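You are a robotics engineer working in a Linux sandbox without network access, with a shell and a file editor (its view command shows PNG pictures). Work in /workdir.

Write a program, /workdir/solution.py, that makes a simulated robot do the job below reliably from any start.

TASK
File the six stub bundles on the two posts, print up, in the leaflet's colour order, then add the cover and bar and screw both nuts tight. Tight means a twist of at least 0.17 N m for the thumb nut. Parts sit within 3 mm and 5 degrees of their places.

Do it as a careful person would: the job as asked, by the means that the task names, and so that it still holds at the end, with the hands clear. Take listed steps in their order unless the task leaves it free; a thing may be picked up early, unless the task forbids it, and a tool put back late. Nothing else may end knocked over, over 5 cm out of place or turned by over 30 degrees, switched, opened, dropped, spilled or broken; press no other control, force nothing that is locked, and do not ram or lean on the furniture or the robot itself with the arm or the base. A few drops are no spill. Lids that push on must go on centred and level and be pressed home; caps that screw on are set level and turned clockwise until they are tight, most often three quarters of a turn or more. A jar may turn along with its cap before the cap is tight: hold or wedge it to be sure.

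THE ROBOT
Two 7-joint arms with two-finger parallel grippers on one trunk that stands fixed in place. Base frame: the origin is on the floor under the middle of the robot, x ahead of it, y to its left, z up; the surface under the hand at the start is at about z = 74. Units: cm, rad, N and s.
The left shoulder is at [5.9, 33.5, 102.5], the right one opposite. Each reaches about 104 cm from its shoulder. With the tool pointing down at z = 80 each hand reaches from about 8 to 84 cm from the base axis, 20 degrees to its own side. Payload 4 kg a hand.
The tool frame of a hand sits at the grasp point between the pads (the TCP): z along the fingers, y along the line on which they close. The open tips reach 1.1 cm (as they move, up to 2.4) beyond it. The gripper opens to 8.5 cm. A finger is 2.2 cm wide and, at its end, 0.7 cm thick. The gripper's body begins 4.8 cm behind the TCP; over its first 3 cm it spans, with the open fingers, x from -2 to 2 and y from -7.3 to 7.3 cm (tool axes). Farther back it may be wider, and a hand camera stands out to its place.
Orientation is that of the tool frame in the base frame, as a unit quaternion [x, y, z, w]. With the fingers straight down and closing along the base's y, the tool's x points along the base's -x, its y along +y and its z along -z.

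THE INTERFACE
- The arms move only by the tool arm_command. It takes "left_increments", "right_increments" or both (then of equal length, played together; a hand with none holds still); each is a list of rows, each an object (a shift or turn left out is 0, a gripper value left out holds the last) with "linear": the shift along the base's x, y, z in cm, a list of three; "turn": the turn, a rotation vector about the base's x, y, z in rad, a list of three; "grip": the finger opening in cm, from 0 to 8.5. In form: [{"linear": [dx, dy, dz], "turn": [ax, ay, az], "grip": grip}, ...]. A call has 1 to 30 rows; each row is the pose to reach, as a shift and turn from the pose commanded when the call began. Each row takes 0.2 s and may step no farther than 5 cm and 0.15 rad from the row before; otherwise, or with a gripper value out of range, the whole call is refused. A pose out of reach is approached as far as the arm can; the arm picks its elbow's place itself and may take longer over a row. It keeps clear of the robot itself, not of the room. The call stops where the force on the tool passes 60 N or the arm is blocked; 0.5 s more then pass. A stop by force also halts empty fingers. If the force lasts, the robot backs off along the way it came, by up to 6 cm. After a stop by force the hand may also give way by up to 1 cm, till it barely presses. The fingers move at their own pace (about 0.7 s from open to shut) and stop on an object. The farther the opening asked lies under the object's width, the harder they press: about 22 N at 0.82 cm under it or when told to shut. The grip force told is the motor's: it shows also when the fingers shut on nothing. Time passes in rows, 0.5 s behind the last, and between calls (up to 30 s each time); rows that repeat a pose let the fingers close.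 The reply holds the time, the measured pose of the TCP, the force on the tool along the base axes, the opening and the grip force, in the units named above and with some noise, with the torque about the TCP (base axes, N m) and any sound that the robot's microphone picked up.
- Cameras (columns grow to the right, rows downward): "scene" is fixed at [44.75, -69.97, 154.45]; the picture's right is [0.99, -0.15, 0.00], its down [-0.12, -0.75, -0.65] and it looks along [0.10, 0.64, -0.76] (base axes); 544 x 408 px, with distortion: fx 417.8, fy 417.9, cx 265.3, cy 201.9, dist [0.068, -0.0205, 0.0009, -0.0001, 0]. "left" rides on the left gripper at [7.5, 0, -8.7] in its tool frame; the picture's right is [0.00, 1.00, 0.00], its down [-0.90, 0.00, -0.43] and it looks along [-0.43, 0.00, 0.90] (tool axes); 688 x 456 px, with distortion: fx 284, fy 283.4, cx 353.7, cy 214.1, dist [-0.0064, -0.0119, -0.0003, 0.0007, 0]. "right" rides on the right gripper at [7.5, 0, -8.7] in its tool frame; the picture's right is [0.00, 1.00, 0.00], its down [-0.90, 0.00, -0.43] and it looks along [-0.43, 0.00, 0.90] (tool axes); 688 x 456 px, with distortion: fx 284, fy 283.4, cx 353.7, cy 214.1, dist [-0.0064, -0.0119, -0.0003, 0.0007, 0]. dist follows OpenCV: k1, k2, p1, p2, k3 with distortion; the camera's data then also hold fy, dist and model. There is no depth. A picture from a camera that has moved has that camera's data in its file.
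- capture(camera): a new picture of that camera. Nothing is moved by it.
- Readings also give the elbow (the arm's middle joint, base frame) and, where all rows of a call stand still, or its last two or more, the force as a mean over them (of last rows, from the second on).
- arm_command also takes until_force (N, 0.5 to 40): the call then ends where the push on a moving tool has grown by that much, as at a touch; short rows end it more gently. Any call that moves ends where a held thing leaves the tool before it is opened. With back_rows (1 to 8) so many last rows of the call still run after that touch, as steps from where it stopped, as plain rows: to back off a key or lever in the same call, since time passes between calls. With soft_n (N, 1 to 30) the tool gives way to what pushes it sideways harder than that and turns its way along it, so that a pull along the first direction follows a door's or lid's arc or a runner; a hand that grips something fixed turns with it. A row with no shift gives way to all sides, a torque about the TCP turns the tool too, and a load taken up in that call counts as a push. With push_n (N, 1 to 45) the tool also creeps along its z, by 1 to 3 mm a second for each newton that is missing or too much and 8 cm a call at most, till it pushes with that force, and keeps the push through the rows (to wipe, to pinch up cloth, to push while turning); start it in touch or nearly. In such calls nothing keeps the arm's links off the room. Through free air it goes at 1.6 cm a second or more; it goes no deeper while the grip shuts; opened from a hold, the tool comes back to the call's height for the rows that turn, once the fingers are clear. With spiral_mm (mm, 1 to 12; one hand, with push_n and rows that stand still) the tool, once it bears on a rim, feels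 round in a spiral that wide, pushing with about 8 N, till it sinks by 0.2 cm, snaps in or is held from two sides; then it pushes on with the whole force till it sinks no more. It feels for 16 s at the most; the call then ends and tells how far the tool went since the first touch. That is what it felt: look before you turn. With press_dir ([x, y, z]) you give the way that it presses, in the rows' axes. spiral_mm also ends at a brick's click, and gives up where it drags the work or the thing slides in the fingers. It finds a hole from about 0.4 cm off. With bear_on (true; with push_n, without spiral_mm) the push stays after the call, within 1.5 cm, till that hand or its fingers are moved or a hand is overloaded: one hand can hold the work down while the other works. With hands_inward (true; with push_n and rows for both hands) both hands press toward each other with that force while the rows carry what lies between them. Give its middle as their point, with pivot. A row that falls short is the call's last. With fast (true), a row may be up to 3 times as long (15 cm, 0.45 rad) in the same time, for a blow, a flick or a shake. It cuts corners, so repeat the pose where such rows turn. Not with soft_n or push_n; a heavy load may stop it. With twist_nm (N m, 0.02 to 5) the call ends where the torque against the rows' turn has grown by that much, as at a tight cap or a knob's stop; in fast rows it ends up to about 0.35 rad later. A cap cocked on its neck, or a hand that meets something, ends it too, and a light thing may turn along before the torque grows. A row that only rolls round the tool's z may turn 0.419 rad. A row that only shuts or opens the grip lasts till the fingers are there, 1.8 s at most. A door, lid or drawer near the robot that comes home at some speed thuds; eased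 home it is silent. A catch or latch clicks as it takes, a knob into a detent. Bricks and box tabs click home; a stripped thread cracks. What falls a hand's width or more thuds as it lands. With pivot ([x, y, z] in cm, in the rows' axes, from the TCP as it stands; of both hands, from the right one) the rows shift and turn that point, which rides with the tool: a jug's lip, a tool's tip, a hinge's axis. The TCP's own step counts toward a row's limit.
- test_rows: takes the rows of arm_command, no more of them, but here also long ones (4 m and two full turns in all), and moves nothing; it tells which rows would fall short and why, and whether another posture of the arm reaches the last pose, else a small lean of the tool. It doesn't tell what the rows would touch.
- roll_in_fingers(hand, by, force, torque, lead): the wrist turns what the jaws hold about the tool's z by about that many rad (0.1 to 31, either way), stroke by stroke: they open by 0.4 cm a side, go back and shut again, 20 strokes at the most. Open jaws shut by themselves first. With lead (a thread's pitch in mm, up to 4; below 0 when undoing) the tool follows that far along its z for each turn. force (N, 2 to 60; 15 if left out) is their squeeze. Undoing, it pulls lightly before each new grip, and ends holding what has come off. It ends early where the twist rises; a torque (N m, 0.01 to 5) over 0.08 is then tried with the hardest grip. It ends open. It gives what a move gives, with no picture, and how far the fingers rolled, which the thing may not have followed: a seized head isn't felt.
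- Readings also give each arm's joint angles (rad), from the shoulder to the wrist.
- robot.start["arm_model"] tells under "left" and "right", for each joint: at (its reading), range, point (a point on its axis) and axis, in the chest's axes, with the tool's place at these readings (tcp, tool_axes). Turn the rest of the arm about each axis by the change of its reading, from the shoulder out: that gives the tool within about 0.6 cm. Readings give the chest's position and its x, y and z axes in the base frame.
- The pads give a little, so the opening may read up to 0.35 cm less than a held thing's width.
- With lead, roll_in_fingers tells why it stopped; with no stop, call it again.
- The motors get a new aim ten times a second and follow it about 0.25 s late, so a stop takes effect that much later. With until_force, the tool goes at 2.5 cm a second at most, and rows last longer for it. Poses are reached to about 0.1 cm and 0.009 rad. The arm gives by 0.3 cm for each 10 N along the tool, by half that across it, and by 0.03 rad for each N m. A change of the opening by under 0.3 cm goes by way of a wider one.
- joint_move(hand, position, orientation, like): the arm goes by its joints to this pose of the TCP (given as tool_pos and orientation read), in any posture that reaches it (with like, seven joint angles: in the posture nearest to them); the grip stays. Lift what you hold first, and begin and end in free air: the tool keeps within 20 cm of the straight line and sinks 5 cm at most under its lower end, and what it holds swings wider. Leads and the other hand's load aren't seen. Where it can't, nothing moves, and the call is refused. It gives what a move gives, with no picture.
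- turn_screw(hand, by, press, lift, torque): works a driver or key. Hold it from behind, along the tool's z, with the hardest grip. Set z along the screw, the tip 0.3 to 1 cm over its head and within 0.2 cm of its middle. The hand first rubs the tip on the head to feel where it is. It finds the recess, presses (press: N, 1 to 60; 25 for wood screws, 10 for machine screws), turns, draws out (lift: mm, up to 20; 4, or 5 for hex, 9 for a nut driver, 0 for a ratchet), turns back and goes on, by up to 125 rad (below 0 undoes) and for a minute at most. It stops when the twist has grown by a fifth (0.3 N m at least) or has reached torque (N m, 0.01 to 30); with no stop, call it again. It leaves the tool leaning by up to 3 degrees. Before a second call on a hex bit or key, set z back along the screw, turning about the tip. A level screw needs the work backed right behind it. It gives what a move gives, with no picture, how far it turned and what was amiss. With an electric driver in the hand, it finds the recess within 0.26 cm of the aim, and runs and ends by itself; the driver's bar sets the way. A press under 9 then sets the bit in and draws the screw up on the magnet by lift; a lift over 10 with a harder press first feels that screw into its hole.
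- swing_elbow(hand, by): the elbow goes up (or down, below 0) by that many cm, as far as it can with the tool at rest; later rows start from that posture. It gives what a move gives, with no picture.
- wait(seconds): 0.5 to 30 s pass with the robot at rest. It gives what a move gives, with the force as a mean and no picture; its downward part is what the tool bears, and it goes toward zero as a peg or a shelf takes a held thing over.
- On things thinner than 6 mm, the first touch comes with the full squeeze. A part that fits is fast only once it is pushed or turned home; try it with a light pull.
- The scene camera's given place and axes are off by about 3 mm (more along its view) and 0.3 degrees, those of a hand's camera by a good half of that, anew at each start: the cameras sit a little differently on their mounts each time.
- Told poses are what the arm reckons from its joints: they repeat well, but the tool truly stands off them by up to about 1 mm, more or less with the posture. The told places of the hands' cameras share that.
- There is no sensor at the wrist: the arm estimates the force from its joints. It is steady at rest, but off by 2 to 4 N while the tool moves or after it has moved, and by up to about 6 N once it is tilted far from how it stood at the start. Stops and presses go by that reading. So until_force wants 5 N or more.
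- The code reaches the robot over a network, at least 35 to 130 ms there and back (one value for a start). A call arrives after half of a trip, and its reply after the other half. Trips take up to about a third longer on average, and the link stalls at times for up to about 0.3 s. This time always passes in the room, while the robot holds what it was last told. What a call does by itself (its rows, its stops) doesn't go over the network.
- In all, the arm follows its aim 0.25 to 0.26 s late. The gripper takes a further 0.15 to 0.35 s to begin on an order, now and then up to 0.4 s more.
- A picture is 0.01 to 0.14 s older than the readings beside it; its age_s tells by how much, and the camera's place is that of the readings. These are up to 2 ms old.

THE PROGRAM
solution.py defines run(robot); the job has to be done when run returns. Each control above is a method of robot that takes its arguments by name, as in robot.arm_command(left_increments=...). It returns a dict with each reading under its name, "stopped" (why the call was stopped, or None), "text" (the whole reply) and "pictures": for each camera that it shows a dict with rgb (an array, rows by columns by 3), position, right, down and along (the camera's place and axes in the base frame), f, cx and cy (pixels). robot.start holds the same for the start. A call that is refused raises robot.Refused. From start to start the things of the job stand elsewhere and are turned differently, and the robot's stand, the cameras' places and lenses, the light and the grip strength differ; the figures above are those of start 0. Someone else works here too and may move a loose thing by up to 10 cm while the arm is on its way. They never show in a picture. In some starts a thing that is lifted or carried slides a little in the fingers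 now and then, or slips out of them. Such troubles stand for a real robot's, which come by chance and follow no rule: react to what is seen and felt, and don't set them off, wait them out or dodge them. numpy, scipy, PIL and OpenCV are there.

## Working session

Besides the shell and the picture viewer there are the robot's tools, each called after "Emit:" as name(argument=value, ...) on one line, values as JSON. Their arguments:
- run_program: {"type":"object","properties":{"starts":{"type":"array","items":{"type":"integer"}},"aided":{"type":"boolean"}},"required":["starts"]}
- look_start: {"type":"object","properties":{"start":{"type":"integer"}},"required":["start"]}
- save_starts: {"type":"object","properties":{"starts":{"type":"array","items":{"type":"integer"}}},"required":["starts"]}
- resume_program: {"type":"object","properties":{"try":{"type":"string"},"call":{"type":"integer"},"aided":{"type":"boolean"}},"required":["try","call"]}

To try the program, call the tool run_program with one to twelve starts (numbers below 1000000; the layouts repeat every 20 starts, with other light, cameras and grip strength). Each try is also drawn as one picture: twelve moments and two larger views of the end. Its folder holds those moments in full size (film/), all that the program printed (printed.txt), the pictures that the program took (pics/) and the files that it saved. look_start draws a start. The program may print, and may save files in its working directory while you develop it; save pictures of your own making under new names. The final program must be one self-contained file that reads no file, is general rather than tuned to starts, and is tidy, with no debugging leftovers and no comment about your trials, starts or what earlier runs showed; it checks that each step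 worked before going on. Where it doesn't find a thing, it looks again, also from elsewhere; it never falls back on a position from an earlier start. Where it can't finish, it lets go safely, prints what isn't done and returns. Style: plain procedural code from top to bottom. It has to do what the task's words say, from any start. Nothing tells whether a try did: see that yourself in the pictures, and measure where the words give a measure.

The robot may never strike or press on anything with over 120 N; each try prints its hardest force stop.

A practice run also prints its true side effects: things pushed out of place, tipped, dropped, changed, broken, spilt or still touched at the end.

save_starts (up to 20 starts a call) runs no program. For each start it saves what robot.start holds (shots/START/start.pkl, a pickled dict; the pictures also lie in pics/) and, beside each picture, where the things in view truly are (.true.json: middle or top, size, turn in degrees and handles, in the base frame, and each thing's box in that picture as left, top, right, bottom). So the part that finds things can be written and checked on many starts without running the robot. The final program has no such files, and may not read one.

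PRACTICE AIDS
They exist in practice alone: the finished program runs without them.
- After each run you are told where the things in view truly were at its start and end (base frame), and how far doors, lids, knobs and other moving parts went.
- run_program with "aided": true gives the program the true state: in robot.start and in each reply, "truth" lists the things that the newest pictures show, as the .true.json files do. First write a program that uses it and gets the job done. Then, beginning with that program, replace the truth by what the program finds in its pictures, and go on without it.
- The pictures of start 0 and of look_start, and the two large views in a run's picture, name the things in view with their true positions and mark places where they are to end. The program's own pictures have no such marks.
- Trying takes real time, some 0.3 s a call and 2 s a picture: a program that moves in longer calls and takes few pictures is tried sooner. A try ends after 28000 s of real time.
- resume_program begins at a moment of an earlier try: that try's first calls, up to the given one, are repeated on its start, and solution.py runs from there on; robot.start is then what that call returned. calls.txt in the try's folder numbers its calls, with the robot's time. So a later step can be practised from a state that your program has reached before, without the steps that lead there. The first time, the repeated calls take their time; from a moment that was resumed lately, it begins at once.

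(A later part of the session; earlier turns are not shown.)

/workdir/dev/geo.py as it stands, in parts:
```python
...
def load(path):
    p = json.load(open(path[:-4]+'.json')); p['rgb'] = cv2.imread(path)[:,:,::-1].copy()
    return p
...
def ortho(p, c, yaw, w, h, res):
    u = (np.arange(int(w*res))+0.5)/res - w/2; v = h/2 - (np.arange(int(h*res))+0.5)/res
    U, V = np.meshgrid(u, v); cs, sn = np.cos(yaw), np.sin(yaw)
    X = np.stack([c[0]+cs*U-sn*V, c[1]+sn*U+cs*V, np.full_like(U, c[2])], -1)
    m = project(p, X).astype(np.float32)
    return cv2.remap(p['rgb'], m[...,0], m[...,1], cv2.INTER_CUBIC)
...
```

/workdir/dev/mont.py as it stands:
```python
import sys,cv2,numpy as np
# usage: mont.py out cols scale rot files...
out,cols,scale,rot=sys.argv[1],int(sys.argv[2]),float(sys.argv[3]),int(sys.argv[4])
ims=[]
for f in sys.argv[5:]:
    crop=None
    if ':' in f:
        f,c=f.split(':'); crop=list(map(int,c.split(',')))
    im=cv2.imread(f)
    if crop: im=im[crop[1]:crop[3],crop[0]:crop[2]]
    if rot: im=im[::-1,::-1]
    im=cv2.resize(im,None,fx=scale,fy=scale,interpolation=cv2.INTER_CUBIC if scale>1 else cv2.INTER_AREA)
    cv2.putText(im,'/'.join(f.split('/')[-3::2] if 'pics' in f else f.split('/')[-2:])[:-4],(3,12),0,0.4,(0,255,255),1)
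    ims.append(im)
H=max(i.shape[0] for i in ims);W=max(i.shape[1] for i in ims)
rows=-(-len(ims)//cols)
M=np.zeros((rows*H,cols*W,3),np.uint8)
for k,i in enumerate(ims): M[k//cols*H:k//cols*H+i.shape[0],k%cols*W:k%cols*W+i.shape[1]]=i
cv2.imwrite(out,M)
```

```bash
cd /workdir; cat > dev/p1_base.py <<'EOF'
import cv2
import numpy as np
from scipy.spatial.transform import Rotation

UP = np.array([0.0, 0.0, 1.0])
DOWN = np.diag([-1.0, 1.0, -1.0])
SIDE = {"left": 1.0, "right": -1.0}


class Trouble(Exception):
    """A step did not work."""


def turn(vector):
    return Rotation.from_rotvec(np.array(vector, float)).as_matrix()


def turn_of(matrix):
    return Rotation.from_matrix(matrix).as_rotvec()


def frame(position=(0, 0, 0), rotation=np.eye(3)):
    pose = np.eye(4)
    pose[:3, :3], pose[:3, 3] = rotation, position
    return pose


def flat(x, y, z, yaw=0.0):
    return frame((x, y, z), turn(UP * yaw))


def shifted(pose, x=0.0, y=0.0, z=0.0):
    return frame((x, y, z)) @ pose


def apply(pose, points):
    return np.asarray(points, float) @ pose[:3, :3].T + pose[:3, 3]


def yaw_of(pose):
    return np.arctan2(pose[1, 0], pose[0, 0])


def wrap(angle):
    return (angle + np.pi) % (2 * np.pi) - np.pi


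def tool_pose(position, yaw, lean=(0, 0, 0)):
    return frame(position, turn(lean) @ turn(UP * yaw) @ DOWN)


def lean_and_yaw(pose):
    axis = np.cross(-UP, pose[:3, 2])
    lean = axis * np.arctan2(np.linalg.norm(axis), -pose[2, 2]) / max(np.linalg.norm(axis), 1e-9)
    return lean, yaw_of(turn(-lean) @ pose[:3, :3] @ DOWN)


def shoulder(job, hand):
    start = job["robot"].start
    return np.add(start["chest position"], start["arm_model"][hand]["point"][1])


def bearing(job, hand, pose):
    way = pose[:3, 3] - 31 * pose[:3, 2] - shoulder(job, hand)
    return np.arctan2(way[1], way[0])


def tool(job, hand):
    now = job["now"]
    return frame(now[hand + "_tool_pos"], Rotation.from_quat(now[hand + "_orientation"]).as_matrix())


def send(job, hand, rows, **options):
    job["now"] = job["robot"].arm_command(**{hand + "_increments": rows}, **options)
    return job["now"]["stopped"]


def move(job, hand, goal, grip=None, step=4.0, spin=0.13, settle=0, **options):
    start = tool(job, hand)
    lean0, yaw0 = lean_and_yaw(start)
    lean1, yaw1 = lean_and_yaw(goal)
    expected = bearing(job, hand, start) + np.pi - SIDE[hand] * job["now"][hand + "_joint angles"][6]
    yaw0 = expected + wrap(yaw0 - expected)
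    middle = bearing(job, hand, goal) + np.pi
    near = yaw0 + wrap(yaw1 - yaw0)
    yaw1 = near if abs(near - middle) < np.pi + 0.05 else middle + wrap(yaw1 - middle)
    way = goal[:3, 3] - start[:3, 3]
    count = int(np.ceil(max(1e-6, np.linalg.norm(way) / step, np.hypot(yaw1 - yaw0, 1.3 * np.linalg.norm(lean1 - lean0)) / spin)))
    shares = [i / count for i in range(1, count + 1)] + [1.0] * settle
    poses = [tool_pose(start[:3, 3] + s * way, yaw0 + s * (yaw1 - yaw0), lean0 + s * (lean1 - lean0)) for s in shares]
    for first in range(0, len(poses), 22):
        rows = [{"linear": (p[:3, 3] - start[:3, 3]).tolist(), "turn": turn_of(p[:3, :3] @ start[:3, :3].T).tolist()}
                for p in poses[first:first + 22]]
        if grip is not None:
            rows[0]["grip"] = float(grip)
        stopped = send(job, hand, rows, **options)
        if stopped:
            return stopped
        start = tool(job, hand)
    return None


def set_grip(job, hand, width):
    return send(job, hand, [{"grip": float(width)}, {"grip": float(width)}])
EOF
cat > dev/dbg.py <<'EOF'
import pickle
np.set_printoptions(precision=3, suppress=True, linewidth=200)
def st(job, h, tag=''):
    n = job['now']; l, y = lean_and_yaw(tool(job, h))
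    print(tag, 't', n['time_s'], n[h+'_tool_pos'], 'yaw %.1f' % np.degrees(y), 'lean', np.degrees(l[:2]).round(1), 'F', n[h+'_force'], 'T', n[h+'_torque'], 'w', n[h+'_width'], 'gf', n[h+'_grip_force'], 'q7', n[h+'_joint angles'][6], n['stopped'] or '', {k: v for k, v in n.items() if not k.startswith(('left', 'right', 'chest', 'text', 'time', 'stopped', 'truth', 'pictures'))} or '')
def snap(job, h, name):
    r = job['robot'].capture(camera=h)
    p = dict(r['pictures'][h]); p['truth'] = r.get('truth')
    if h != 'scene': p['tool'] = tool(job, h); p['width'] = job['now'][h+'_width']
    pickle.dump(p, open(name+'.pkl', 'wb'))
    return p
def tr(r, name, k=0):
    t = [t for t in r['truth'] if name in t['name']][k]
    return flat(t['centre'][0], t['centre'][1], t['foot_top_z'][1], np.radians(t['yaw']))
def ptr(p, name):
    for t in p['truth']:
        if name in t['name']: print('   truth', t)
EOF
cat > dev/e2.py <<'EOF'
def run(robot):
    job = {'robot': robot, 'now': robot.start}
    F = tr(robot.start, 'two-post'); F[2,3] = 75.2
    h = 'right'
    move(job, 'left', tool_pose([30,50,105], 1.6)); st(job,'left','park')
    # tip heights
    move(job, h, tool_pose([42,-18,90], -1.5)); st(job,h,'over')
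    for w in (8.5, 7, 6.2, 5.6, 3.2, 1.6):
        move(job, h, tool_pose([42,-18,77.2], -1.5), grip=w, settle=3); st(job,h,'pre')
        move(job, h, tool_pose([42,-18,74.7], -1.5), step=0.12, until_force=6); st(job,h,'touch')
        job['now'] = robot.wait(seconds=0.5); st(job,h,'wait')
    move(job, h, tool_pose([42,-18,90], -1.5), grip=8.5)
    k = 0
    for yaw in (0.6, 2.2, 3.8, 5.4):
        for (dx, dy, z, tilt) in ((0,0,96,0), (0,8,92,0.0), (0,-8,100,0.2)):
            R = turn(UP*(yaw+0.6)) @ turn([0,tilt,0]) @ DOWN
            cam = np.array([F[0,3], F[1,3], z]) + turn(UP*(yaw+0.6)) @ [-5.5+dx, dy, 0]
            move(job, h, frame(cam - R @ [7.5,0,-8.7] + [0,0,3], R), settle=1); st(job,h,'cal')
            snap(job, h, 'cal%02d' % k); k += 1
    # side view of a post tip
    tip = apply(F, [-3.5,1.55,7.6])
    R = turn(UP*(yaw_of(F)-np.pi/2)) @ turn([0,-0.75,0]) @ DOWN
    cam = tip - R @ np.array([-0.2,0,1.0])*10
    T = frame(cam - R @ [7.5,0,-8.7], R)
    move(job, h, shifted(T, z=8)); move(job, h, T, settle=1); st(job,h,'tip'); snap(job, h, 'tip')
    move(job, h, shifted(T, z=8))
    # bundle
    B = tr(robot.start, 'blue')
    G = frame([0,0,1.2], DOWN)
    if abs(wrap(yaw_of(B) - bearing(job,h,B@G))) < 0.5: G = flat(0,0,0,np.pi) @ G
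    move(job, h, shifted(B@G, z=14), grip=7); 
    move(job, h, B@flat(5,0,5)@G, settle=1); snap(job,h,'blue')
    move(job, h, shifted(B@G, z=2)); move(job, h, B@G, step=0.5); st(job,h,'at')
    set_grip(job, h, 4.8); st(job,h,'grip'); snap(job,h,'blue_g')
    move(job, h, shifted(B@G, z=10.5)); st(job,h,'lift')
    H = F @ flat(0,0,7.6+0.9+0.8)
    for i,(x,y) in enumerate(((0,10),(0,5),(0,-5),(0,-10),(0,0))):
        move(job, h, H@flat(x,y,0)@G, settle=1); st(job,h,'view'); p = snap(job,h,'held%d'%i)
    ptr(p,'blue')
    move(job, h, shifted(H@G, z=-1.8), step=0.12, until_force=6); st(job,h,'ins'); p = snap(job,h,'ins'); ptr(p,'blue'); ptr(p,'two')
    if not job['now']['stopped']:
        move(job, h, F@flat(0,0,0.7)@G, step=0.5, until_force=6); st(job,h,'down'); p = snap(job,h,'down'); ptr(p,'blue'); ptr(p,'two')
        set_grip(job,h,7); st(job,h,'open')
        move(job, h, shifted(H@G, z=2)); p = snap(job,h,'done'); ptr(p,'blue'); ptr(p,'two')
EOF
cat dev/p1_base.py dev/dbg.py dev/e2.py > solution.py
cd dev; python3 -c "
from geo import *
import collections
D=collections.defaultdict(list)
for s in range(20):
  d=pickle.load(open(f'../shots/{s}/start.pkl','rb'))
  for c in ['left','right']:
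    p=d['pictures'][c]
    o=ortho(p,[p['position'][0]+12,p['position'][1]*0.7,74],0,24,50,4).reshape(-1,3).astype(float)
    g=np.median(o,0); D['table'].append(list(g/g.mean())+[g.mean()])
    for t in json.load(open(f'../shots/{s}/pics/000_{c}.true.json'))['things']:
        b=t['box']
        if b[3]>250 and not (b[0]>255 and b[2]<450 and b[3]<400) or b[0]<2 or b[2]>685 or b[1]<2: continue
        o=ortho(p,t['centre'][:2]+[75.2 if 'two' in t['name'] else t['foot_top_z'][1]],np.radians(t['yaw']),t['size'][0]*.75,t['size'][1]*.75,6).reshape(-1,3)
        m=np.median(o,0)/g
        hsv=cv2.cvtColor(m.astype(np.float32)[None,None],cv2.COLOR_RGB2HSV)[0,0]
        if 'red' in t['name'] and hsv[0]<100: hsv[0]+=360
        D[t['name']].append(hsv)
for k,v in D.items(): print(k,len(v),np.min(v,0),np.median(v,0),np.max(v,0))
"
```

```text
Traceback (most recent call last):
  File "<string>", line 12, in <module>
    b=t['box']
      ~^^^^^^^
KeyError: 'box'
```

Emit:
run_program(starts=[0], aided=true)

```text
start 0: the program ran to its end; ended at 117 s after 76 calls; force stops 0; side effects: none; picture: runs/004_start0/film.png
truly, at the start (base frame, cm): two-post bill file middle [45.7, 3.1, 78.4], turned -161.0 degrees; blue stub bundle middle [71.0, -33.0, 74.4], turned 55.0 degrees; yellow stub bundle middle [62.5, 14.0, 74.4], turned -92.0 degrees; orange stub bundle middle [67.6, -3.7, 74.4], turned -120.0 degrees; green stub bundle middle [49.3, 31.9, 74.4], turned -165.0 degrees; pink stub bundle middle [45.5, 17.7, 74.4], turned 13.0 degrees; purple stub bundle middle [46.7, -33.9, 74.4], turned 32.0 degrees; red file cover middle [77.8, 19.4, 75.3], turned -117.0 degrees; clamp bar middle [84.1, 16.1, 75.4], turned -117.0 degrees; thumb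 nut middle [76.9, 5.0, 74.7], turned -15.0 degrees; thumb nut middle [55.8, -9.2, 74.7], turned 117.0 degrees
truly, at the end (base frame, cm): two-post bill file middle [45.7, 3.1, 78.4], turned -161.0 degrees; blue stub bundle middle [45.8, 3.1, 75.8], turned -161.0 degrees; yellow stub bundle middle [62.5, 14.0, 74.4], turned -92.0 degrees; orange stub bundle middle [67.6, -3.7, 74.4], turned -120.0 degrees; green stub bundle middle [49.3, 31.9, 74.4], turned -165.0 degrees; pink stub bundle middle [45.5, 17.7, 74.4], turned 13.0 degrees; purple stub bundle middle [46.7, -33.9, 74.4], turned 32.0 degrees; red file cover middle [77.8, 19.4, 75.3], turned -117.0 degrees; clamp bar middle [84.1, 16.1, 75.4], turned -117.0 degrees; thumb nut middle [76.9, 5.0, 74.7], turned -15.0 degrees; thumb nut middle [55.8, -9.2, 74.7], turned 117.0 degrees; cover rest middle [80.2, 18.1, 74.6], turned -117.0 degrees
0.0 q7 -1.888  
grip t 95.0 [71.03, -33.07, 76.13] yaw 55.0 lean [-0.2  0. ] F [0.0, 0.4, -0.2] T [-0.12, -0.04, 0.07] w 5.6 gf 17.5 q7 -1.888  
lift t 96.3 [70.98, -32.98, 86.58] yaw 55.0 lean [-0.2  0.2] F [0.8, -0.3, -3.3] T [-0.06, 0.22, -0.05] w 5.6 gf 16.8 q7 -1.934  
view t 101.1 [48.96, -6.36, 85.72] yaw -161.1 lean [-0.   0.2] F [0.7, 0.5, -0.7] T [-0.22, 0.0, 0.16] w 5.6 gf 16.6 q7 -0.213  
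view t 102.4 [47.32, -1.61, 85.66] yaw -160.7 lean [ 0.  -0.2] F [1.5, 1.2, -1.1] T [-0.41, 0.13, 0.07] w 5.6 gf 17.4 q7 -0.304  
view t 103.9 [44.03, 7.9, 85.71] yaw -161.2 lean [-0.   0.2] F [0.7, -2.0, -2.2] T [0.26, 0.06, 0.08] w 5.6 gf 17.0 q7 -0.48  
view t 105.2 [42.43, 12.52, 85.64] yaw -161.2 lean [-0.   0.2] F [0.5, -1.7, -1.9] T [0.24, -0.01, 0.11] w 5.6 gf 16.9 q7 -0.553  
view t 106.7 [45.73, 3.07, 85.72] yaw -160.7 lean [-0.1 -0.4] F [0.9, 1.6, -1.5] T [-0.28, 0.01, 0.14] w 5.6 gf 17.5 q7 -0.398  
   truth {'name': 'blue stub bundle', 'centre': [45.8, 3.0, 84.0], 'size': [15.0, 5.6, 0.9], 'yaw': -161.0, 'tilt': 0, 'foot_top_z': [83.6, 84.5]}
ins t 110.6 [45.74, 3.15, 83.97] yaw -161.2 lean [-0.   0.2] F [0.0, 0.5, -1.1] T [-0.17, -0.05, 0.04] w 5.6 gf 17.0 q7 -0.4  
   truth {'name': 'blue stub bundle', 'centre': [45.8, 3.1, 82.3], 'size': [15.0, 5.6, 0.9], 'yaw': -161.0, 'tilt': 0, 'foot_top_z': [81.8, 82.8]}
   truth {'name': 'two-post bill file', 'centre': [45.7, 3.1, 78.4], 'size': [18.0, 8.5, 8.8], 'yaw': -161.0, 'tilt': 0, 'foot_top_z': [74.0, 82.8]}
down t 114.3 [45.72, 3.11, 77.53] yaw -160.8 lean [ 0.2 -0.1] F [0.9, 2.3, 2.2] T [-0.44, 0.33, 0.09] w 5.6 gf 17.7 q7 -0.394 stopped in row 14 (right hand): the force on the tool changed by as much as was asked; the commanded pose now lies on the row's line, as far along as the tool got 
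   truth {'name': 'blue stub bundle', 'centre': [45.8, 3.1, 75.9], 'size': [15.0, 5.6, 0.9], 'yaw': -161.0, 'tilt': 0, 'foot_top_z': [75.4, 76.3]}
   truth {'name': 'two-post bill file', 'centre': [45.7, 3.1, 78.4], 'size': [18.0, 8.5, 8.8], 'yaw': -161.0, 'tilt': 0, 'foot_top_z': [74.0, 82.8]}
open t 115.7 [45.72, 3.11, 77.53] yaw -160.8 lean [ 0.2 -0.1] F [1.6, 2.8, 1.0] T [-0.5, 0.34, 0.05] w 7.05 gf 0.1 q7 -0.393  
   truth {'name': 'blue stub bundle', 'centre': [45.8, 3.1, 75.8], 'size': [15.0, 5.6, 0.9], 'yaw': -161.0, 'tilt': 0, 'foot_top_z': [75.4, 76.3]}
   truth {'name': 'two-post bill file', 'centre': [45.7, 3.1, 78.4], 'size': [18.0, 8.5, 8.8], 'yaw': -161.0, 'tilt': 0, 'foot_top_z': [74.0, 82.8]}
```

```bash
cd /workdir; head -35 runs/004_start0/printed.txt | cut -c1-150; cd dev;  python3 -c "
from geo import *
import collections
D=collections.defaultdict(list)
for s in range(20):
  d=pickle.load(open(f'../shots/{s}/start.pkl','rb'))
  for c in ['left','right']:
    p=d['pictures'][c]
    o=ortho(p,[p['position'][0]+12,p['position'][1]*0.7,74],0,24,50,4).reshape(-1,3).astype(float)
    g=np.median(o,0); D['table'].append(list(g/g.mean())+[g.mean()])
    for t in json.load(open(f'../shots/{s}/pics/000_{c}.true.json'))['things']:
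        b=t.get('box',[0,0,0,0])
        if b[3]>250 and not (b[0]>255 and b[2]<450 and b[3]<400) or b[0]<2 or b[2]>685 or b[1]<2: continue
        o=ortho(p,t['centre'][:2]+[75.2 if 'two' in t['name'] else t['foot_top_z'][1]],np.radians(t['yaw']),t['size'][0]*.75,t['size'][1]*.75,6).reshape(-1,3)
        m=np.median(o,0)/g
        hsv=cv2.cvtColor(m.astype(np.float32)[None,None],cv2.COLOR_RGB2HSV)[0,0]
        if 'red' in t['name'] and hsv[0]<100: hsv[0]+=360
        D[t['name']].append(hsv)
for k,v in D.items(): print(k,len(v),np.min(v,0),np.median(v,0),np.max(v,0))
"; cd ..; P=runs/004_start0/pics; python3 dev/mont.py tmp/b.png 3 0.9 0 $(ls $P/*right.png | tail -11 | sed -n '1,2p;4,9p;11p')
```

```text
park t 3.4 [29.97, 49.98, 105.05] yaw 91.9 lean [-0.   0.2] F [1.0, -1.8, -0.2] T [0.14, 0.13, -0.06] w 8.51 gf 0.0 q7 2.159  
over t 6.4 [42.02, -18.07, 89.95] yaw -86.1 lean [-0.1 -0.1] F [-1.6, 0.5, 0.0] T [-0.02, -0.28, 0.02] w 8.51 gf 0.1 q7 1.171  
pre t 8.3 [41.95, -17.97, 77.19] yaw -86.0 lean [ 0.  -0.2] F [-0.2, 0.6, -1.2] T [-0.14, -0.04, 0.1] w 8.51 gf 0.1 q7 1.105  
touch t 13.2 [42.09, -17.94, 75.09] yaw -86.0 lean [0.1 0.2] F [-0.2, 0.5, 1.2] T [-0.3, 0.08, 0.05] w 8.51 gf 0.0 q7 1.129 stopped in row 21 (right h
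wait t 14.3 [42.09, -17.94, 75.09] yaw -86.0 lean [0.1 0.2] F [0.1, 0.5, 1.1] T [-0.29, 0.12, 0.08] w 8.51 gf 0.4 q7 1.129  
pre t 15.7 [41.99, -18.03, 77.17] yaw -85.5 lean [0.1 0.2] F [2.1, 0.6, -1.7] T [-0.1, 0.39, -0.01] w 7.05 gf 0.1 q7 1.14  
touch t 19.7 [42.01, -18.02, 75.58] yaw -86.0 lean [ 0. -0.] F [1.8, 0.6, 0.0] T [-0.27, 0.39, 0.17] w 7.05 gf 0.7 q7 1.121 stopped in row 17 (right h
wait t 20.8 [42.01, -18.02, 75.59] yaw -86.0 lean [ 0.1 -0.1] F [1.6, 0.6, -0.2] T [-0.28, 0.37, 0.1] w 7.05 gf 0.9 q7 1.121  
pre t 22.2 [41.98, -17.97, 77.16] yaw -86.0 lean [ 0.1 -0.1] F [0.1, 0.4, -1.6] T [-0.18, -0.09, 0.02] w 6.23 gf 0.1 q7 1.122  
touch t 26.0 [42.02, -18.02, 75.78] yaw -86.0 lean [ 0. -0.] F [1.5, 1.2, 0.6] T [-0.1, 0.18, 0.09] w 6.23 gf 0.6 q7 1.117 stopped in row 16 (right ha
wait t 27.0 [41.91, -18.02, 75.8] yaw -86.0 lean [ 0.1 -0.1] F [1.6, 0.6, -0.3] T [-0.11, 0.23, 0.12] w 6.23 gf 0.6 q7 1.115  
pre t 28.4 [42.04, -18.03, 77.18] yaw -85.5 lean [ 0.  -0.2] F [0.9, 0.4, 0.3] T [-0.36, 0.24, -0.11] w 5.64 gf 0.2 q7 1.126  
touch t 31.9 [42.05, -17.99, 75.94] yaw -86.0 lean [ 0. -0.] F [0.8, 0.5, 0.5] T [-0.29, 0.06, 0.03] w 5.64 gf 0.2 q7 1.114 stopped in row 14 (right h
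wait t 33.0 [42.05, -17.99, 75.94] yaw -86.0 lean [ 0. -0.] F [0.6, 0.6, 0.4] T [-0.29, 0.05, 0.03] w 5.64 gf 0.3 q7 1.114  
pre t 34.3 [42.0, -18.0, 77.15] yaw -86.0 lean [ 0. -0.] F [1.8, 1.1, -1.8] T [-0.2, 0.35, -0.04] w 3.25 gf 0.1 q7 1.115  
touch t 37.2 [42.01, -18.01, 76.3] yaw -86.0 lean [ 0. -0.] F [2.8, 1.6, 0.9] T [-0.33, 0.5, 0.09] w 3.29 gf 0.4 q7 1.112 stopped in row 12 (right han
wait t 38.3 [42.03, -17.99, 76.3] yaw -86.0 lean [ 0. -0.] F [3.1, 1.7, 0.6] T [-0.28, 0.5, 0.12] w 3.25 gf 0.1 q7 1.112  
pre t 39.7 [41.99, -17.97, 77.17] yaw -86.0 lean [ 0. -0.] F [1.5, 0.9, -0.8] T [-0.19, 0.11, 0.13] w 1.56 gf 0.0 q7 1.114  
touch t 42.3 [41.96, -18.03, 76.38] yaw -86.0 lean [ 0. -0.] F [0.2, 1.0, 1.4] T [-0.3, -0.05, 0.15] w 1.56 gf 0.0 q7 1.11 stopped in row 10 (right ha
wait t 43.4 [41.97, -18.03, 76.38] yaw -86.0 lean [ 0. -0.] F [0.3, 1.1, 1.0] T [-0.32, 0.0, 0.15] w 1.56 gf 0.0 q7 1.11  
cal t 51.9 [46.46, 4.89, 90.28] yaw 69.0 lean [-0.2 -0.1] F [1.0, 1.2, -1.2] T [-0.34, 0.16, -0.19] w 8.47 gf 0.1 q7 -2.339  
cal t 53.4 [39.02, 7.87, 86.32] yaw 68.7 lean [-0.1 -0.1] F [1.3, 0.5, -0.1] T [-0.13, 0.1, 0.04] w 8.47 gf 0.0 q7 -2.419  
cal t 55.3 [53.18, 0.27, 92.96] yaw 68.7 lean [-10.8   4.3] F [1.4, 2.4, -0.6] T [-0.37, 0.24, 0.04] w 8.47 gf 0.0 q7 -2.335  
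cal t 58.8 [43.8, 3.8, 90.32] yaw 160.5 lean [-0.1  0.2] F [1.9, 0.2, -0.2] T [-0.1, 0.31, 0.04] w 8.47 gf 0.1 q7 -0.942  
cal t 60.2 [41.15, -3.78, 86.33] yaw 160.4 lean [0.  0.2] F [0.0, 1.1, -0.9] T [-0.16, 0.04, 0.07] w 8.47 gf 0.1 q7 -0.838  
cal t 62.1 [48.2, 10.78, 92.93] yaw 160.3 lean [ -3.7 -11. ] F [-0.9, -0.5, 0.7] T [-0.03, -0.13, 0.08] w 8.47 gf 0.0 q7 -1.124  
cal t 65.7 [45.12, 1.16, 90.33] yaw -107.8 lean [ 0.1 -0.1] F [2.1, -0.1, 0.7] T [-0.09, 0.2, -0.04] w 8.47 gf 0.0 q7 0.497  
cal t 67.2 [52.75, -1.36, 86.25] yaw -107.8 lean [ 0.2 -0. ] F [1.7, 1.4, -0.9] T [-0.31, 0.3, 0.11] w 8.47 gf 0.0 q7 0.618  
cal t 69.2 [38.0, 5.48, 93.11] yaw -108.0 lean [10.9 -3.6] F [2.2, 1.0, -0.8] T [-0.06, 0.37, 0.05] w 8.47 gf 0.1 q7 0.408  
cal t 72.7 [47.66, 2.6, 90.2] yaw -16.4 lean [-0.2 -0.1] F [-0.3, -0.5, -0.3] T [-0.12, -0.04, 0.09] w 8.47 gf 0.1 q7 1.888  
cal t 74.3 [49.87, 10.2, 86.28] yaw -16.2 lean [ 0.2 -0. ] F [1.2, -0.3, -0.7] T [0.18, 0.21, 0.11] w 8.47 gf 0.1 q7 1.857  
cal t 76.1 [43.49, -4.63, 93.04] yaw -16.2 lean [ 3.1 11. ] F [2.4, -0.6, -1.5] T [-0.01, 0.54, 0.03] w 8.47 gf 0.0 q7 2.063  
tip t 85.4 [48.49, 5.78, 87.44] yaw 109.2 lean [40.8 13.9] F [3.8, 1.1, -0.7] T [0.05, 0.65, 0.62] w 8.47 gf 0.1 q7 -0.972  
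at t 93.7 [71.03, -33.08, 76.08] yaw 55.0 lean [-0.2  0.2] F [-0.1, 0.7, 0.4] T [-0.28, -0.07, 0.03] w 6.99 gf 0.0 q7 -1.888  
grip t 95.0 [71.03, -33.07, 76.13] yaw 55.0 lean [-0.2  0. ] F [0.0, 0.4, -0.2] T [-0.12, -0.04, 0.07] w 5.6 gf 17.5 q7 -1.888  
table 40 [  0.788   0.965   0.907 109.667] [  1.025   1.      0.978 145.5  ] [  1.113   1.03    1.212 183.333]
two-post bill file 7 [115.249   0.056   0.413] [149.911   0.073   0.519] [196.033   0.1     0.577]
yellow stub bundle 25 [49.49   0.586  1.205] [52.244  0.613  1.441] [57.378  0.634  1.633]
green stub bundle 20 [121.813   0.289   0.798] [127.075   0.33    1.225] [135.593   0.371   1.477]
pink stub bundle 26 [319.888   0.143   1.296] [334.047   0.28    1.529] [343.018   0.316   1.82 ]
red file cover 13 [361.008   0.542   0.619] [363.178   0.591   0.741] [364.843   0.609   1.099]
clamp bar 15 [20.057  0.014  0.741] [57.712  0.047  0.863] [248.459   0.158   1.552]
thumb nut 48 [40.081  0.279  0.672] [43.297  0.672  0.929] [69.897  0.761  1.992]
orange stub bundle 17 [23.835  0.563  1.125] [27.294  0.636  1.432] [32.854  0.655  1.671]
purple stub bundle 24 [264.995   0.325   1.026] [268.057   0.355   1.305] [272.515   0.384   1.522]
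cover rest 8 [1.835 0.416 0.565] [4.736 0.467 0.772] [11.454  0.503  0.956]
blue stub bundle 13 [208.493   0.445   1.028] [211.819   0.461   1.267] [213.695   0.486   1.465]
```

View /workdir/tmp/b.png

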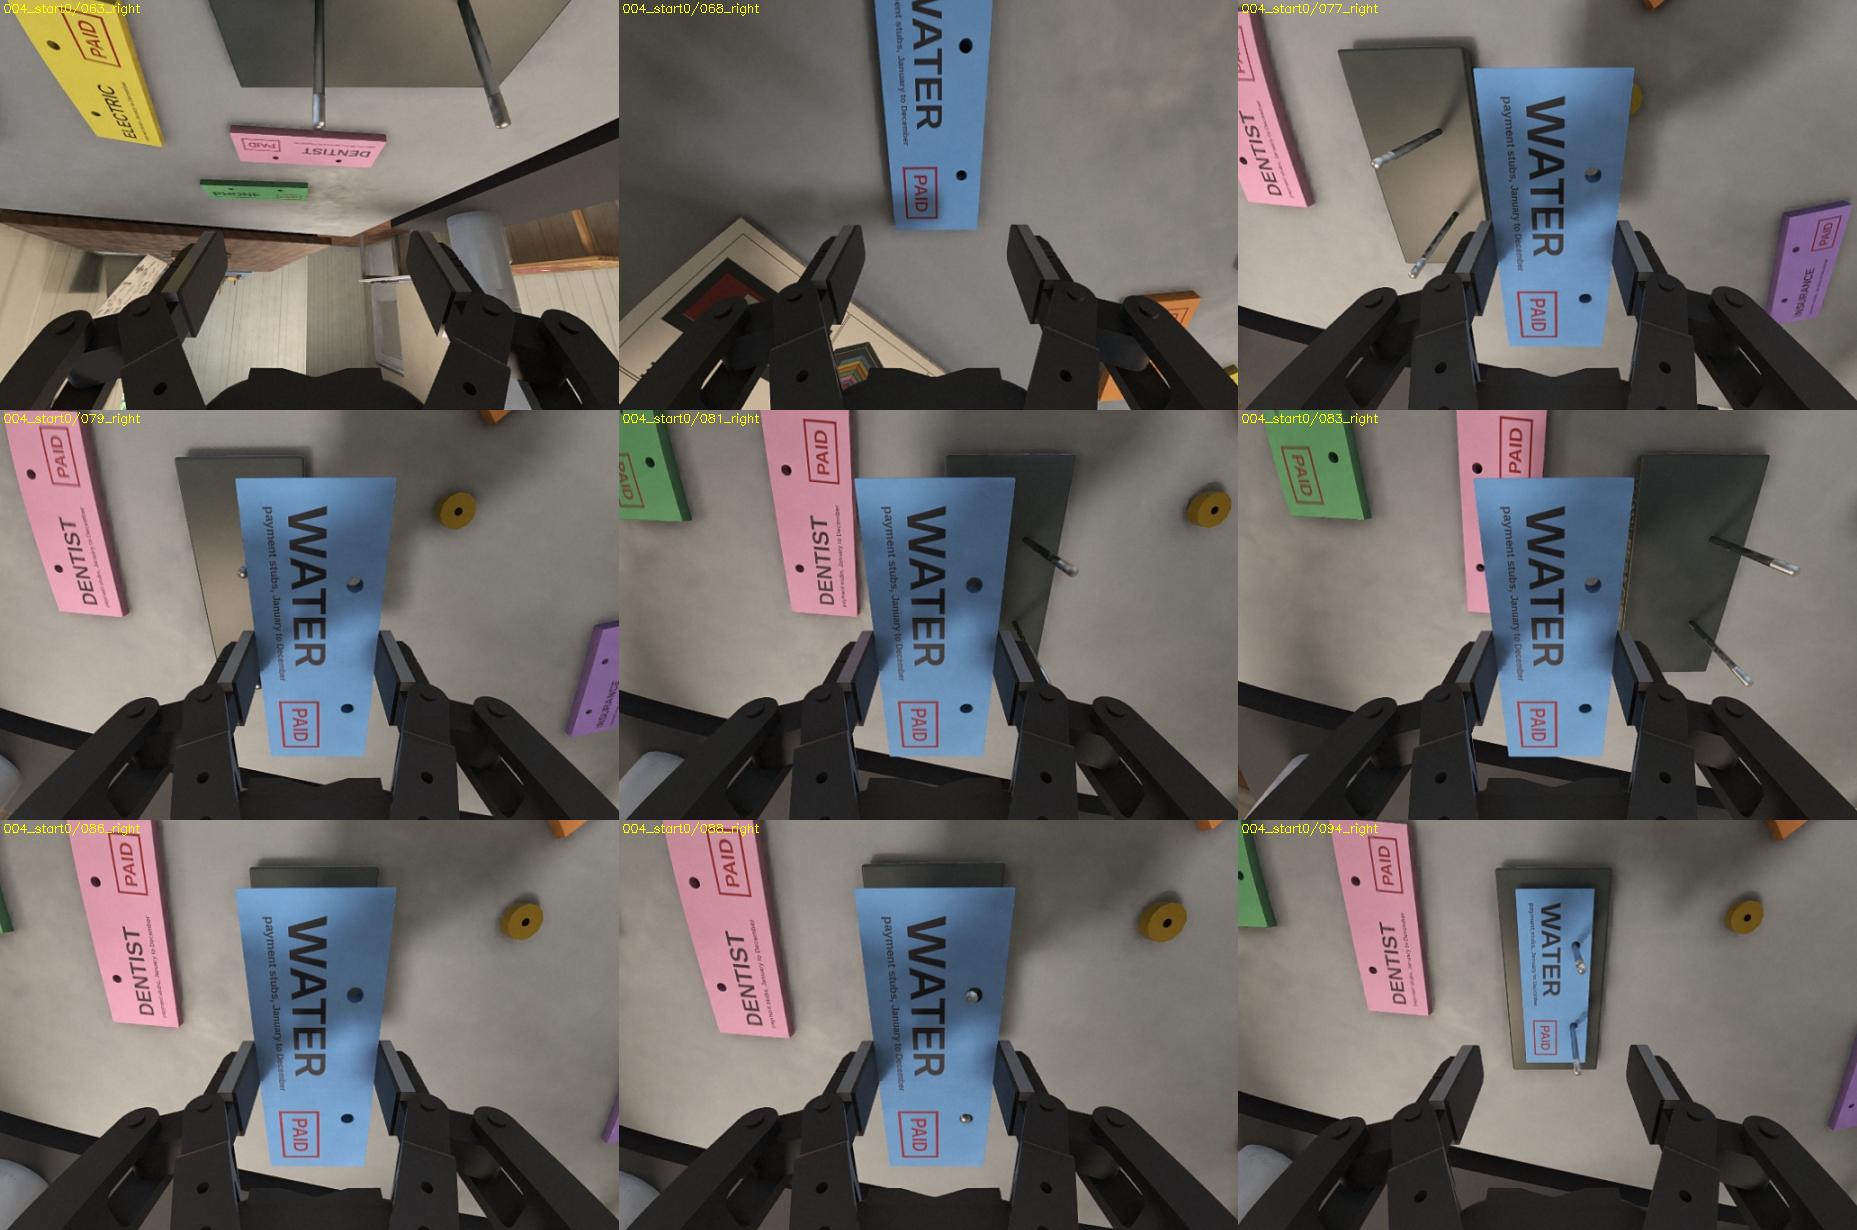

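```bash
cd /workdir; tail -12 runs/004_start0/calls.txt; cat > dev/e3.py <<'EOF'
def run(robot):
    job = {'robot': robot, 'now': robot.start}
    global shoulder
    shoulder = lambda job, hand: np.array([6, 33.5*SIDE[hand], 102.5])
    F = flat(45.7,3.1,75.4,np.radians(-161))
    h = 'right'
    G = frame([0,0,1.2], DOWN)
    H = F @ flat(0,0,7.4+0.9+0.4)
    for (x,y) in ((0.1,0),(-0.1,0),(0,0.1),(0,-0.1),(0.2,0),(-0.2,0),(0,0.2),(0,-0.2),(0.3,0),(-0.3,0),(0,0.3),(0,-0.3)):
        T = H@flat(x,y,0)@G
        move(job, h, T, settle=1); move(job, h, T)
        move(job, h, shifted(T, z=-1.4), step=0.12, until_force=6); st(job,h,'ins %.1f %.1f'%(x,y))
        print('    at', (np.linalg.inv(F)@tool(job,h))[:3,3])
        move(job, h, shifted(tool(job,h), z=T[2,3]-tool(job,h)[2,3]), step=0.4)
    p = snap(job,h,'ins'); ptr(p,'blue'); ptr(p,'two')
    F = tr(p, 'two'); F[2,3] = 75.4
    H = F @ flat(0,0,7.4+0.9+0.4)
    T = H@G
    move(job, h, T, settle=1); move(job, h, T)
    move(job, h, shifted(T, z=-1.4), step=0.12, until_force=6); st(job,h,'ins')
    move(job, h, F@flat(0,0,1.1)@G, step=0.5, until_force=6); st(job,h,'down')
    for i in range(4):
        send(job, h, [{'linear':[0.15,0,0]}]*3); st(job,h,'push')
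    p = snap(job,h,'pushed'); ptr(p,'blue'); ptr(p,'two')
    send(job, h, [{'linear':[-0.6,0,0]}]*3); st(job,h,'back')
    set_grip(job,h,7)
    move(job, h, shifted(H@G, z=2)); p = snap(job,h,'done'); ptr(p,'blue'); ptr(p,'two')
    F = tr(p, 'two'); F[2,3] = 75.4
    # nut
    N = tool_pose([55.8,-9.2,74+2.36+0.25], yaw_of(F))
    move(job, h, shifted(N, z=10), grip=4.5); move(job, h, shifted(N, z=2)); move(job, h, N, step=0.5); snap(job,h,'nut0')
    set_grip(job,h,1.6); st(job,h,'nut')
    move(job, h, shifted(N, z=10))
    tip = apply(F, [3.5,1.55,7.4])
    T = tool_pose(tip+[0,0,2.61+0.4], yaw_of(F))
    move(job, h, shifted(T,z=0.6)); move(job, h, T, settle=1); move(job,h,T); p = snap(job,h,'nut1'); ptr(p,'nut')
    move(job, h, shifted(T, z=-1.2), step=0.1, until_force=5); st(job,h,'nut on'); p = snap(job,h,'nut2'); ptr(p,'nut')
    job['now'] = robot.roll_in_fingers(hand=h, by=6.28, lead=0.8, torque=0.2); st(job,h,'roll'); print(job['now']['text'][-600:]); p = snap(job,h,'nut3'); ptr(p,'nut'); ptr(p,'two')
    job['now'] = robot.roll_in_fingers(hand=h, by=31, lead=0.8, torque=0.2); st(job,h,'roll'); p = snap(job,h,'nut4'); ptr(p,'nut'); ptr(p,'two')
EOF
cat dev/p1_base.py dev/dbg.py dev/e3.py > solution.py
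```

```text
65 104.0 s capture
66 105.2 s arm_command
67 105.3 s capture
68 106.7 s arm_command
69 106.8 s capture
70 110.6 s arm_command
71 110.7 s capture
72 114.3 s arm_command
73 114.3 s capture
74 115.7 s arm_command
75 117.1 s arm_command
76 117.2 s capture
```

Emit:
resume_program(try="004_start0", call=68, aided=true)

```text
start 0: the program ran to its end; ended at 299 s after 78 calls; force stops 0; side effects: none; picture: runs/005_start0/film.png
truly, at the start (base frame, cm): two-post bill file middle [45.7, 3.1, 78.4], turned -161.0 degrees; blue stub bundle middle [71.0, -33.0, 74.4], turned 55.0 degrees; yellow stub bundle middle [62.5, 14.0, 74.4], turned -92.0 degrees; orange stub bundle middle [67.6, -3.7, 74.4], turned -120.0 degrees; green stub bundle middle [49.3, 31.9, 74.4], turned -165.0 degrees; pink stub bundle middle [45.5, 17.7, 74.4], turned 13.0 degrees; purple stub bundle middle [46.7, -33.9, 74.4], turned 32.0 degrees; red file cover middle [77.8, 19.4, 75.3], turned -117.0 degrees; clamp bar middle [84.1, 16.1, 75.4], turned -117.0 degrees; thumb nut middle [76.9, 5.0, 74.7], turned -15.0 degrees; thumb nut middle [55.8, -9.2, 74.7], turned 117.0 degrees
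truly, at the end (base frame, cm): two-post bill file middle [45.7, 3.1, 78.4], turned -161.0 degrees; blue stub bundle middle [45.8, 3.1, 75.8], turned -161.0 degrees; yellow stub bundle middle [62.5, 14.0, 74.4], turned -92.0 degrees; orange stub bundle middle [67.6, -3.7, 74.4], turned -120.0 degrees; green stub bundle middle [49.3, 31.9, 74.4], turned -165.0 degrees; pink stub bundle middle [45.5, 17.7, 74.4], turned 13.0 degrees; purple stub bundle middle [46.7, -33.9, 74.4], turned 32.0 degrees; red file cover middle [77.8, 19.4, 75.3], turned -117.0 degrees; clamp bar middle [84.1, 16.1, 75.4], turned -117.0 degrees; thumb nut middle [76.9, 5.0, 74.7], turned -15.0 degrees; thumb nut middle [42.9, 0.5, 82.4], turned -49.0 degrees; cover rest middle [80.2, 18.1, 74.6], turned -117.0 degrees
-0.01] w 2.49 gf 21.1 q7 -0.112  
   truth {'name': 'thumb nut', 'centre': [76.9, 5.0, 74.7], 'size': [2.5, 2.5, 1.4], 'yaw': -15.0, 'tilt': 0, 'foot_top_z': [74.0, 75.4]}
   truth {'name': 'thumb nut', 'centre': [42.9, 0.4, 83.9], 'size': [2.5, 2.5, 1.4], 'yaw': 117.0, 'tilt': 0, 'foot_top_z': [83.2, 84.6]}
nut on t 202.7 [42.83, 0.49, 84.59] yaw -160.9 lean [-0.2 -0.2] F [0.7, -0.3, 1.8] T [-0.09, 0.37, 0.17] w 2.43 gf 20.7 q7 -0.419  
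   truth {'name': 'thumb nut', 'centre': [76.9, 5.0, 74.7], 'size': [2.5, 2.5, 1.4], 'yaw': -15.0, 'tilt': 0, 'foot_top_z': [74.0, 75.4]}
   truth {'name': 'thumb nut', 'centre': [42.9, 0.5, 82.7], 'size': [2.5, 2.5, 1.4], 'yaw': 118.0, 'tilt': 0, 'foot_top_z': [82.0, 83.4]}
roll t 225.4 [42.86, 0.46, 84.54] yaw 18.8 lean [-0.1 -0.2] F [2.3, -1.3, -1.2] T [0.27, 0.41, 0.02] w 3.72 gf 0.0 q7 -3.025  {'fingers rolled': 6.283, 'strokes': 3}
.51
left_grip_force: 0.1
left_joint angles: [-0.698, -0.017, -0.075, 1.866, -0.002, 1.295, 2.161]
left_elbow: [5.08, 32.88, 144.51]
right_tool_pos: [42.86, 0.46, 84.54]
right_orientation: [-0.163, 0.987, -0.001, 0.002]
right_force: [2.3, -1.3, -1.2]
right_mean force: [2.6, -1.13, -2.03]
right_torque: [0.27, 0.41, 0.02]
right_width: 3.72
right_grip_force: 0.0
right_joint angles: [1.216, 0.768, 0.801, 1.637, -0.625, 1.009, -3.025]
right_elbow: [16.9, -5.5, 132.41]
chest position: [0.01, 0.01, 102.48]
chest axes: [[1.0, 0.0, 0.0], [0.0, 1.0, 0.0], [0.0, 0.0, 1.0]]
fingers rolled: 6.283
strokes: 3
   truth {'name': 'thumb nut', 'centre': [76.9, 5.0, 74.7], 'size': [2.5, 2.5, 1.4], 'yaw': -15.0, 'tilt': 0, 'foot_top_z': [74.0, 75.4]}
   truth {'name': 'thumb nut', 'centre': [42.9, 0.5, 82.6], 'size': [2.5, 2.5, 1.4], 'yaw': 120.0, 'tilt': 0, 'foot_top_z': [81.9, 83.3]}
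   truth {'name': 'two-post bill file', 'centre': [45.7, 3.1, 78.4], 'size': [18.0, 8.5, 8.8], 'yaw': -161.0, 'tilt': 0, 'foot_top_z': [74.0, 82.8]}
roll t 298.6 [42.81, 0.44, 84.22] yaw 18.6 lean [0.  0.5] F [1.5, 0.0, -0.4] T [-0.04, 0.16, 0.08] w 3.72 gf 0.0 q7 -3.037  {'fingers rolled': 15.708, 'strokes': 6}
   truth {'name': 'thumb nut', 'centre': [76.9, 5.0, 74.7], 'size': [2.5, 2.5, 1.4], 'yaw': -15.0, 'tilt': 0, 'foot_top_z': [74.0, 75.4]}
   truth {'name': 'thumb nut', 'centre': [42.9, 0.5, 82.4], 'size': [2.5, 2.5, 1.4], 'yaw': -49.0, 'tilt': 0, 'foot_top_z': [81.7, 83.1]}
   truth {'name': 'two-post bill file', 'centre': [45.7, 3.1, 78.4], 'size': [18.0, 8.5, 8.8], 'yaw': -161.0, 'tilt': 0, 'foot_top_z': [74.0, 82.8]}
```

```bash
cd /workdir; D=$(ls -d runs/* | tail -1); echo $D; head -37 $D/printed.txt | cut -c1-175
```

```text
runs/005_start0
ins 0.1 0.0 t 111.5 [45.64, 3.09, 83.89] yaw -161.0 lean [ 0.2 -0.1] F [1.0, 1.3, 0.2] T [-0.27, 0.07, 0.14] w 5.6 gf 17.3 q7 -0.398  
    at [ 0.06 -0.01  8.49]
ins -0.1 0.0 t 117.8 [45.72, 3.11, 83.78] yaw -160.9 lean [ 0.  -0.2] F [-1.1, 3.1, -0.8] T [-0.37, 0.25, 0.06] w 5.6 gf 17.3 q7 -0.4  
    at [-0.022 -0.003  8.38 ]
ins 0.0 0.1 t 124.1 [45.72, 3.11, 83.92] yaw -160.8 lean [0.3 0.2] F [0.4, 5.0, 1.1] T [-0.21, 0.32, 0.05] w 5.6 gf 17.9 q7 -0.393  
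    at [-0.022 -0.003  8.52 ]
ins 0.0 -0.1 t 130.3 [45.63, 3.27, 83.94] yaw -161.0 lean [0.2 0. ] F [0.0, -1.2, -2.0] T [0.07, -0.02, 0.03] w 5.6 gf 17.2 q7 -0.401  
    at [ 0.011 -0.184  8.54 ]
ins 0.2 0.0 t 136.3 [45.54, 3.13, 83.96] yaw -161.0 lean [-0.4  0.1] F [2.0, -1.4, -0.1] T [0.15, 0.44, 0.07] w 5.6 gf 17.1 q7 -0.405  
    at [ 0.142 -0.08   8.56 ]
ins -0.2 0.0 t 141.5 [45.93, 3.23, 84.95] yaw -161.0 lean [ 0.2 -0.1] F [-0.4, 0.3, 0.6] T [-0.19, -0.12, 0.04] w 5.6 gf 17.0 q7 -0.398 stopped in row 8 (right hand): the forc
    at [-0.26  -0.048  9.55 ]
ins 0.0 0.2 t 146.1 [45.7, 2.98, 84.93] yaw -161.0 lean [-0.2 -0. ] F [1.1, 0.2, 1.3] T [-0.23, 0.23, 0.08] w 5.6 gf 16.9 q7 -0.403 stopped in row 7 (right hand): the force on
    at [0.039 0.113 9.53 ]
ins 0.0 -0.2 t 151.6 [45.67, 3.29, 83.87] yaw -161.0 lean [-0.4  0.1] F [1.0, -0.9, -0.7] T [0.03, 0.18, -0.01] w 5.6 gf 17.1 q7 -0.407  
    at [-0.033 -0.189  8.47 ]
ins 0.3 0.0 t 156.9 [45.41, 3.02, 84.94] yaw -161.0 lean [-0.1 -0.1] F [1.2, -1.5, 0.2] T [0.21, 0.19, -0.01] w 5.6 gf 17.9 q7 -0.405 stopped in row 8 (right hand): the force 
    at [ 0.3   -0.019  9.54 ]
ins -0.3 0.0 t 161.7 [45.99, 3.23, 84.94] yaw -161.0 lean [ 0.  -0.1] F [1.6, 0.5, -0.2] T [-0.21, 0.33, 0.02] w 5.6 gf 17.4 q7 -0.4 stopped in row 9 (right hand): the force o
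    at [-0.317 -0.029  9.54 ]
ins 0.0 0.3 t 166.5 [45.8, 2.86, 84.93] yaw -161.0 lean [ 0.  -0.1] F [0.7, 0.3, 0.0] T [-0.22, -0.09, 0.14] w 5.6 gf 16.9 q7 -0.398 stopped in row 8 (right hand): the force o
    at [-0.016  0.259  9.53 ]
ins 0.0 -0.3 t 171.3 [45.57, 3.38, 84.94] yaw -161.0 lean [ 0.  -0.1] F [0.2, 0.8, -0.2] T [-0.13, -0.02, 0.09] w 5.6 gf 18.1 q7 -0.408 stopped in row 8 (right hand): the forc
    at [ 0.032 -0.307  9.54 ]
   truth {'name': 'blue stub bundle', 'centre': [45.6, 3.3, 83.6], 'size': [15.0, 5.6, 0.9], 'yaw': -161.0, 'tilt': 0, 'foot_top_z': [83.1, 84.0]}
   truth {'name': 'two-post bill file', 'centre': [45.7, 3.1, 78.4], 'size': [18.0, 8.5, 8.8], 'yaw': -161.0, 'tilt': 0, 'foot_top_z': [74.0, 82.8]}
ins t 176.9 [45.7, 3.11, 83.85] yaw -161.0 lean [-0.1 -0. ] F [-0.3, 1.0, 0.8] T [-0.2, -0.04, 0.08] w 5.6 gf 17.2 q7 -0.403  
down t 180.1 [45.7, 3.14, 77.69] yaw -161.0 lean [-0.1 -0. ] F [1.5, 1.0, -1.0] T [-0.29, 0.15, 0.16] w 5.6 gf 17.1 q7 -0.403  
push t 181.3 [45.71, 3.13, 77.74] yaw -161.0 lean [-0.   0.1] F [-1.0, 0.8, -0.2] T [-0.27, 0.13, 0.14] w 5.6 gf 17.3 q7 -0.403  
push t 182.4 [45.72, 3.13, 77.72] yaw -160.9 lean [-0.   0.2] F [-3.8, 0.7, 0.4] T [-0.23, 0.18, 0.17] w 5.6 gf 17.5 q7 -0.4  
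push t 183.6 [45.72, 3.14, 77.69] yaw -161.0 lean [-0.2  0.3] F [-5.3, -0.7, 1.1] T [-0.21, 0.26, 0.14] w 5.6 gf 17.1 q7 -0.401  
push t 184.8 [45.73, 3.14, 77.68] yaw -161.0 lean [-0.2  0.5] F [-7.5, -0.9, 0.6] T [-0.19, 0.26, 0.13] w 5.6 gf 16.9 q7 -0.398  
   truth {'name': 'blue stub bundle', 'centre': [45.8, 3.1, 76.0], 'size': [15.0, 5.6, 0.9], 'yaw': -161.0, 'tilt': 1, 'foot_top_z': [75.5, 76.5]}
   truth {'name': 'two-post bill file', 'centre': [45.7, 3.1, 78.4], 'size': [18.0, 8.5, 8.8], 'yaw': -161.0, 'tilt': 0, 'foot_top_z': [74.0, 82.8]}
back t 186.2 [45.73, 3.13, 77.78] yaw -161.0 lean [ 0. -0.] F [1.3, 0.5, -1.6] T [-0.12, 0.29, 0.05] w 5.6 gf 17.3 q7 -0.403  
   truth {'name': 'blue stub bundle', 'centre': [45.8, 3.1, 75.8], 'size': [15.0, 5.6, 0.9], 'yaw': -161.0, 'tilt': 0, 'foot_top_z': [75.4, 76.3]}
   truth {'name': 'two-post bill file', 'centre': [45.7, 3.1, 78.4], 'size': [18.0, 8.5, 8.8], 'yaw': -161.0, 'tilt': 0, 'foot_top_z': [74.0, 82.8]}
```

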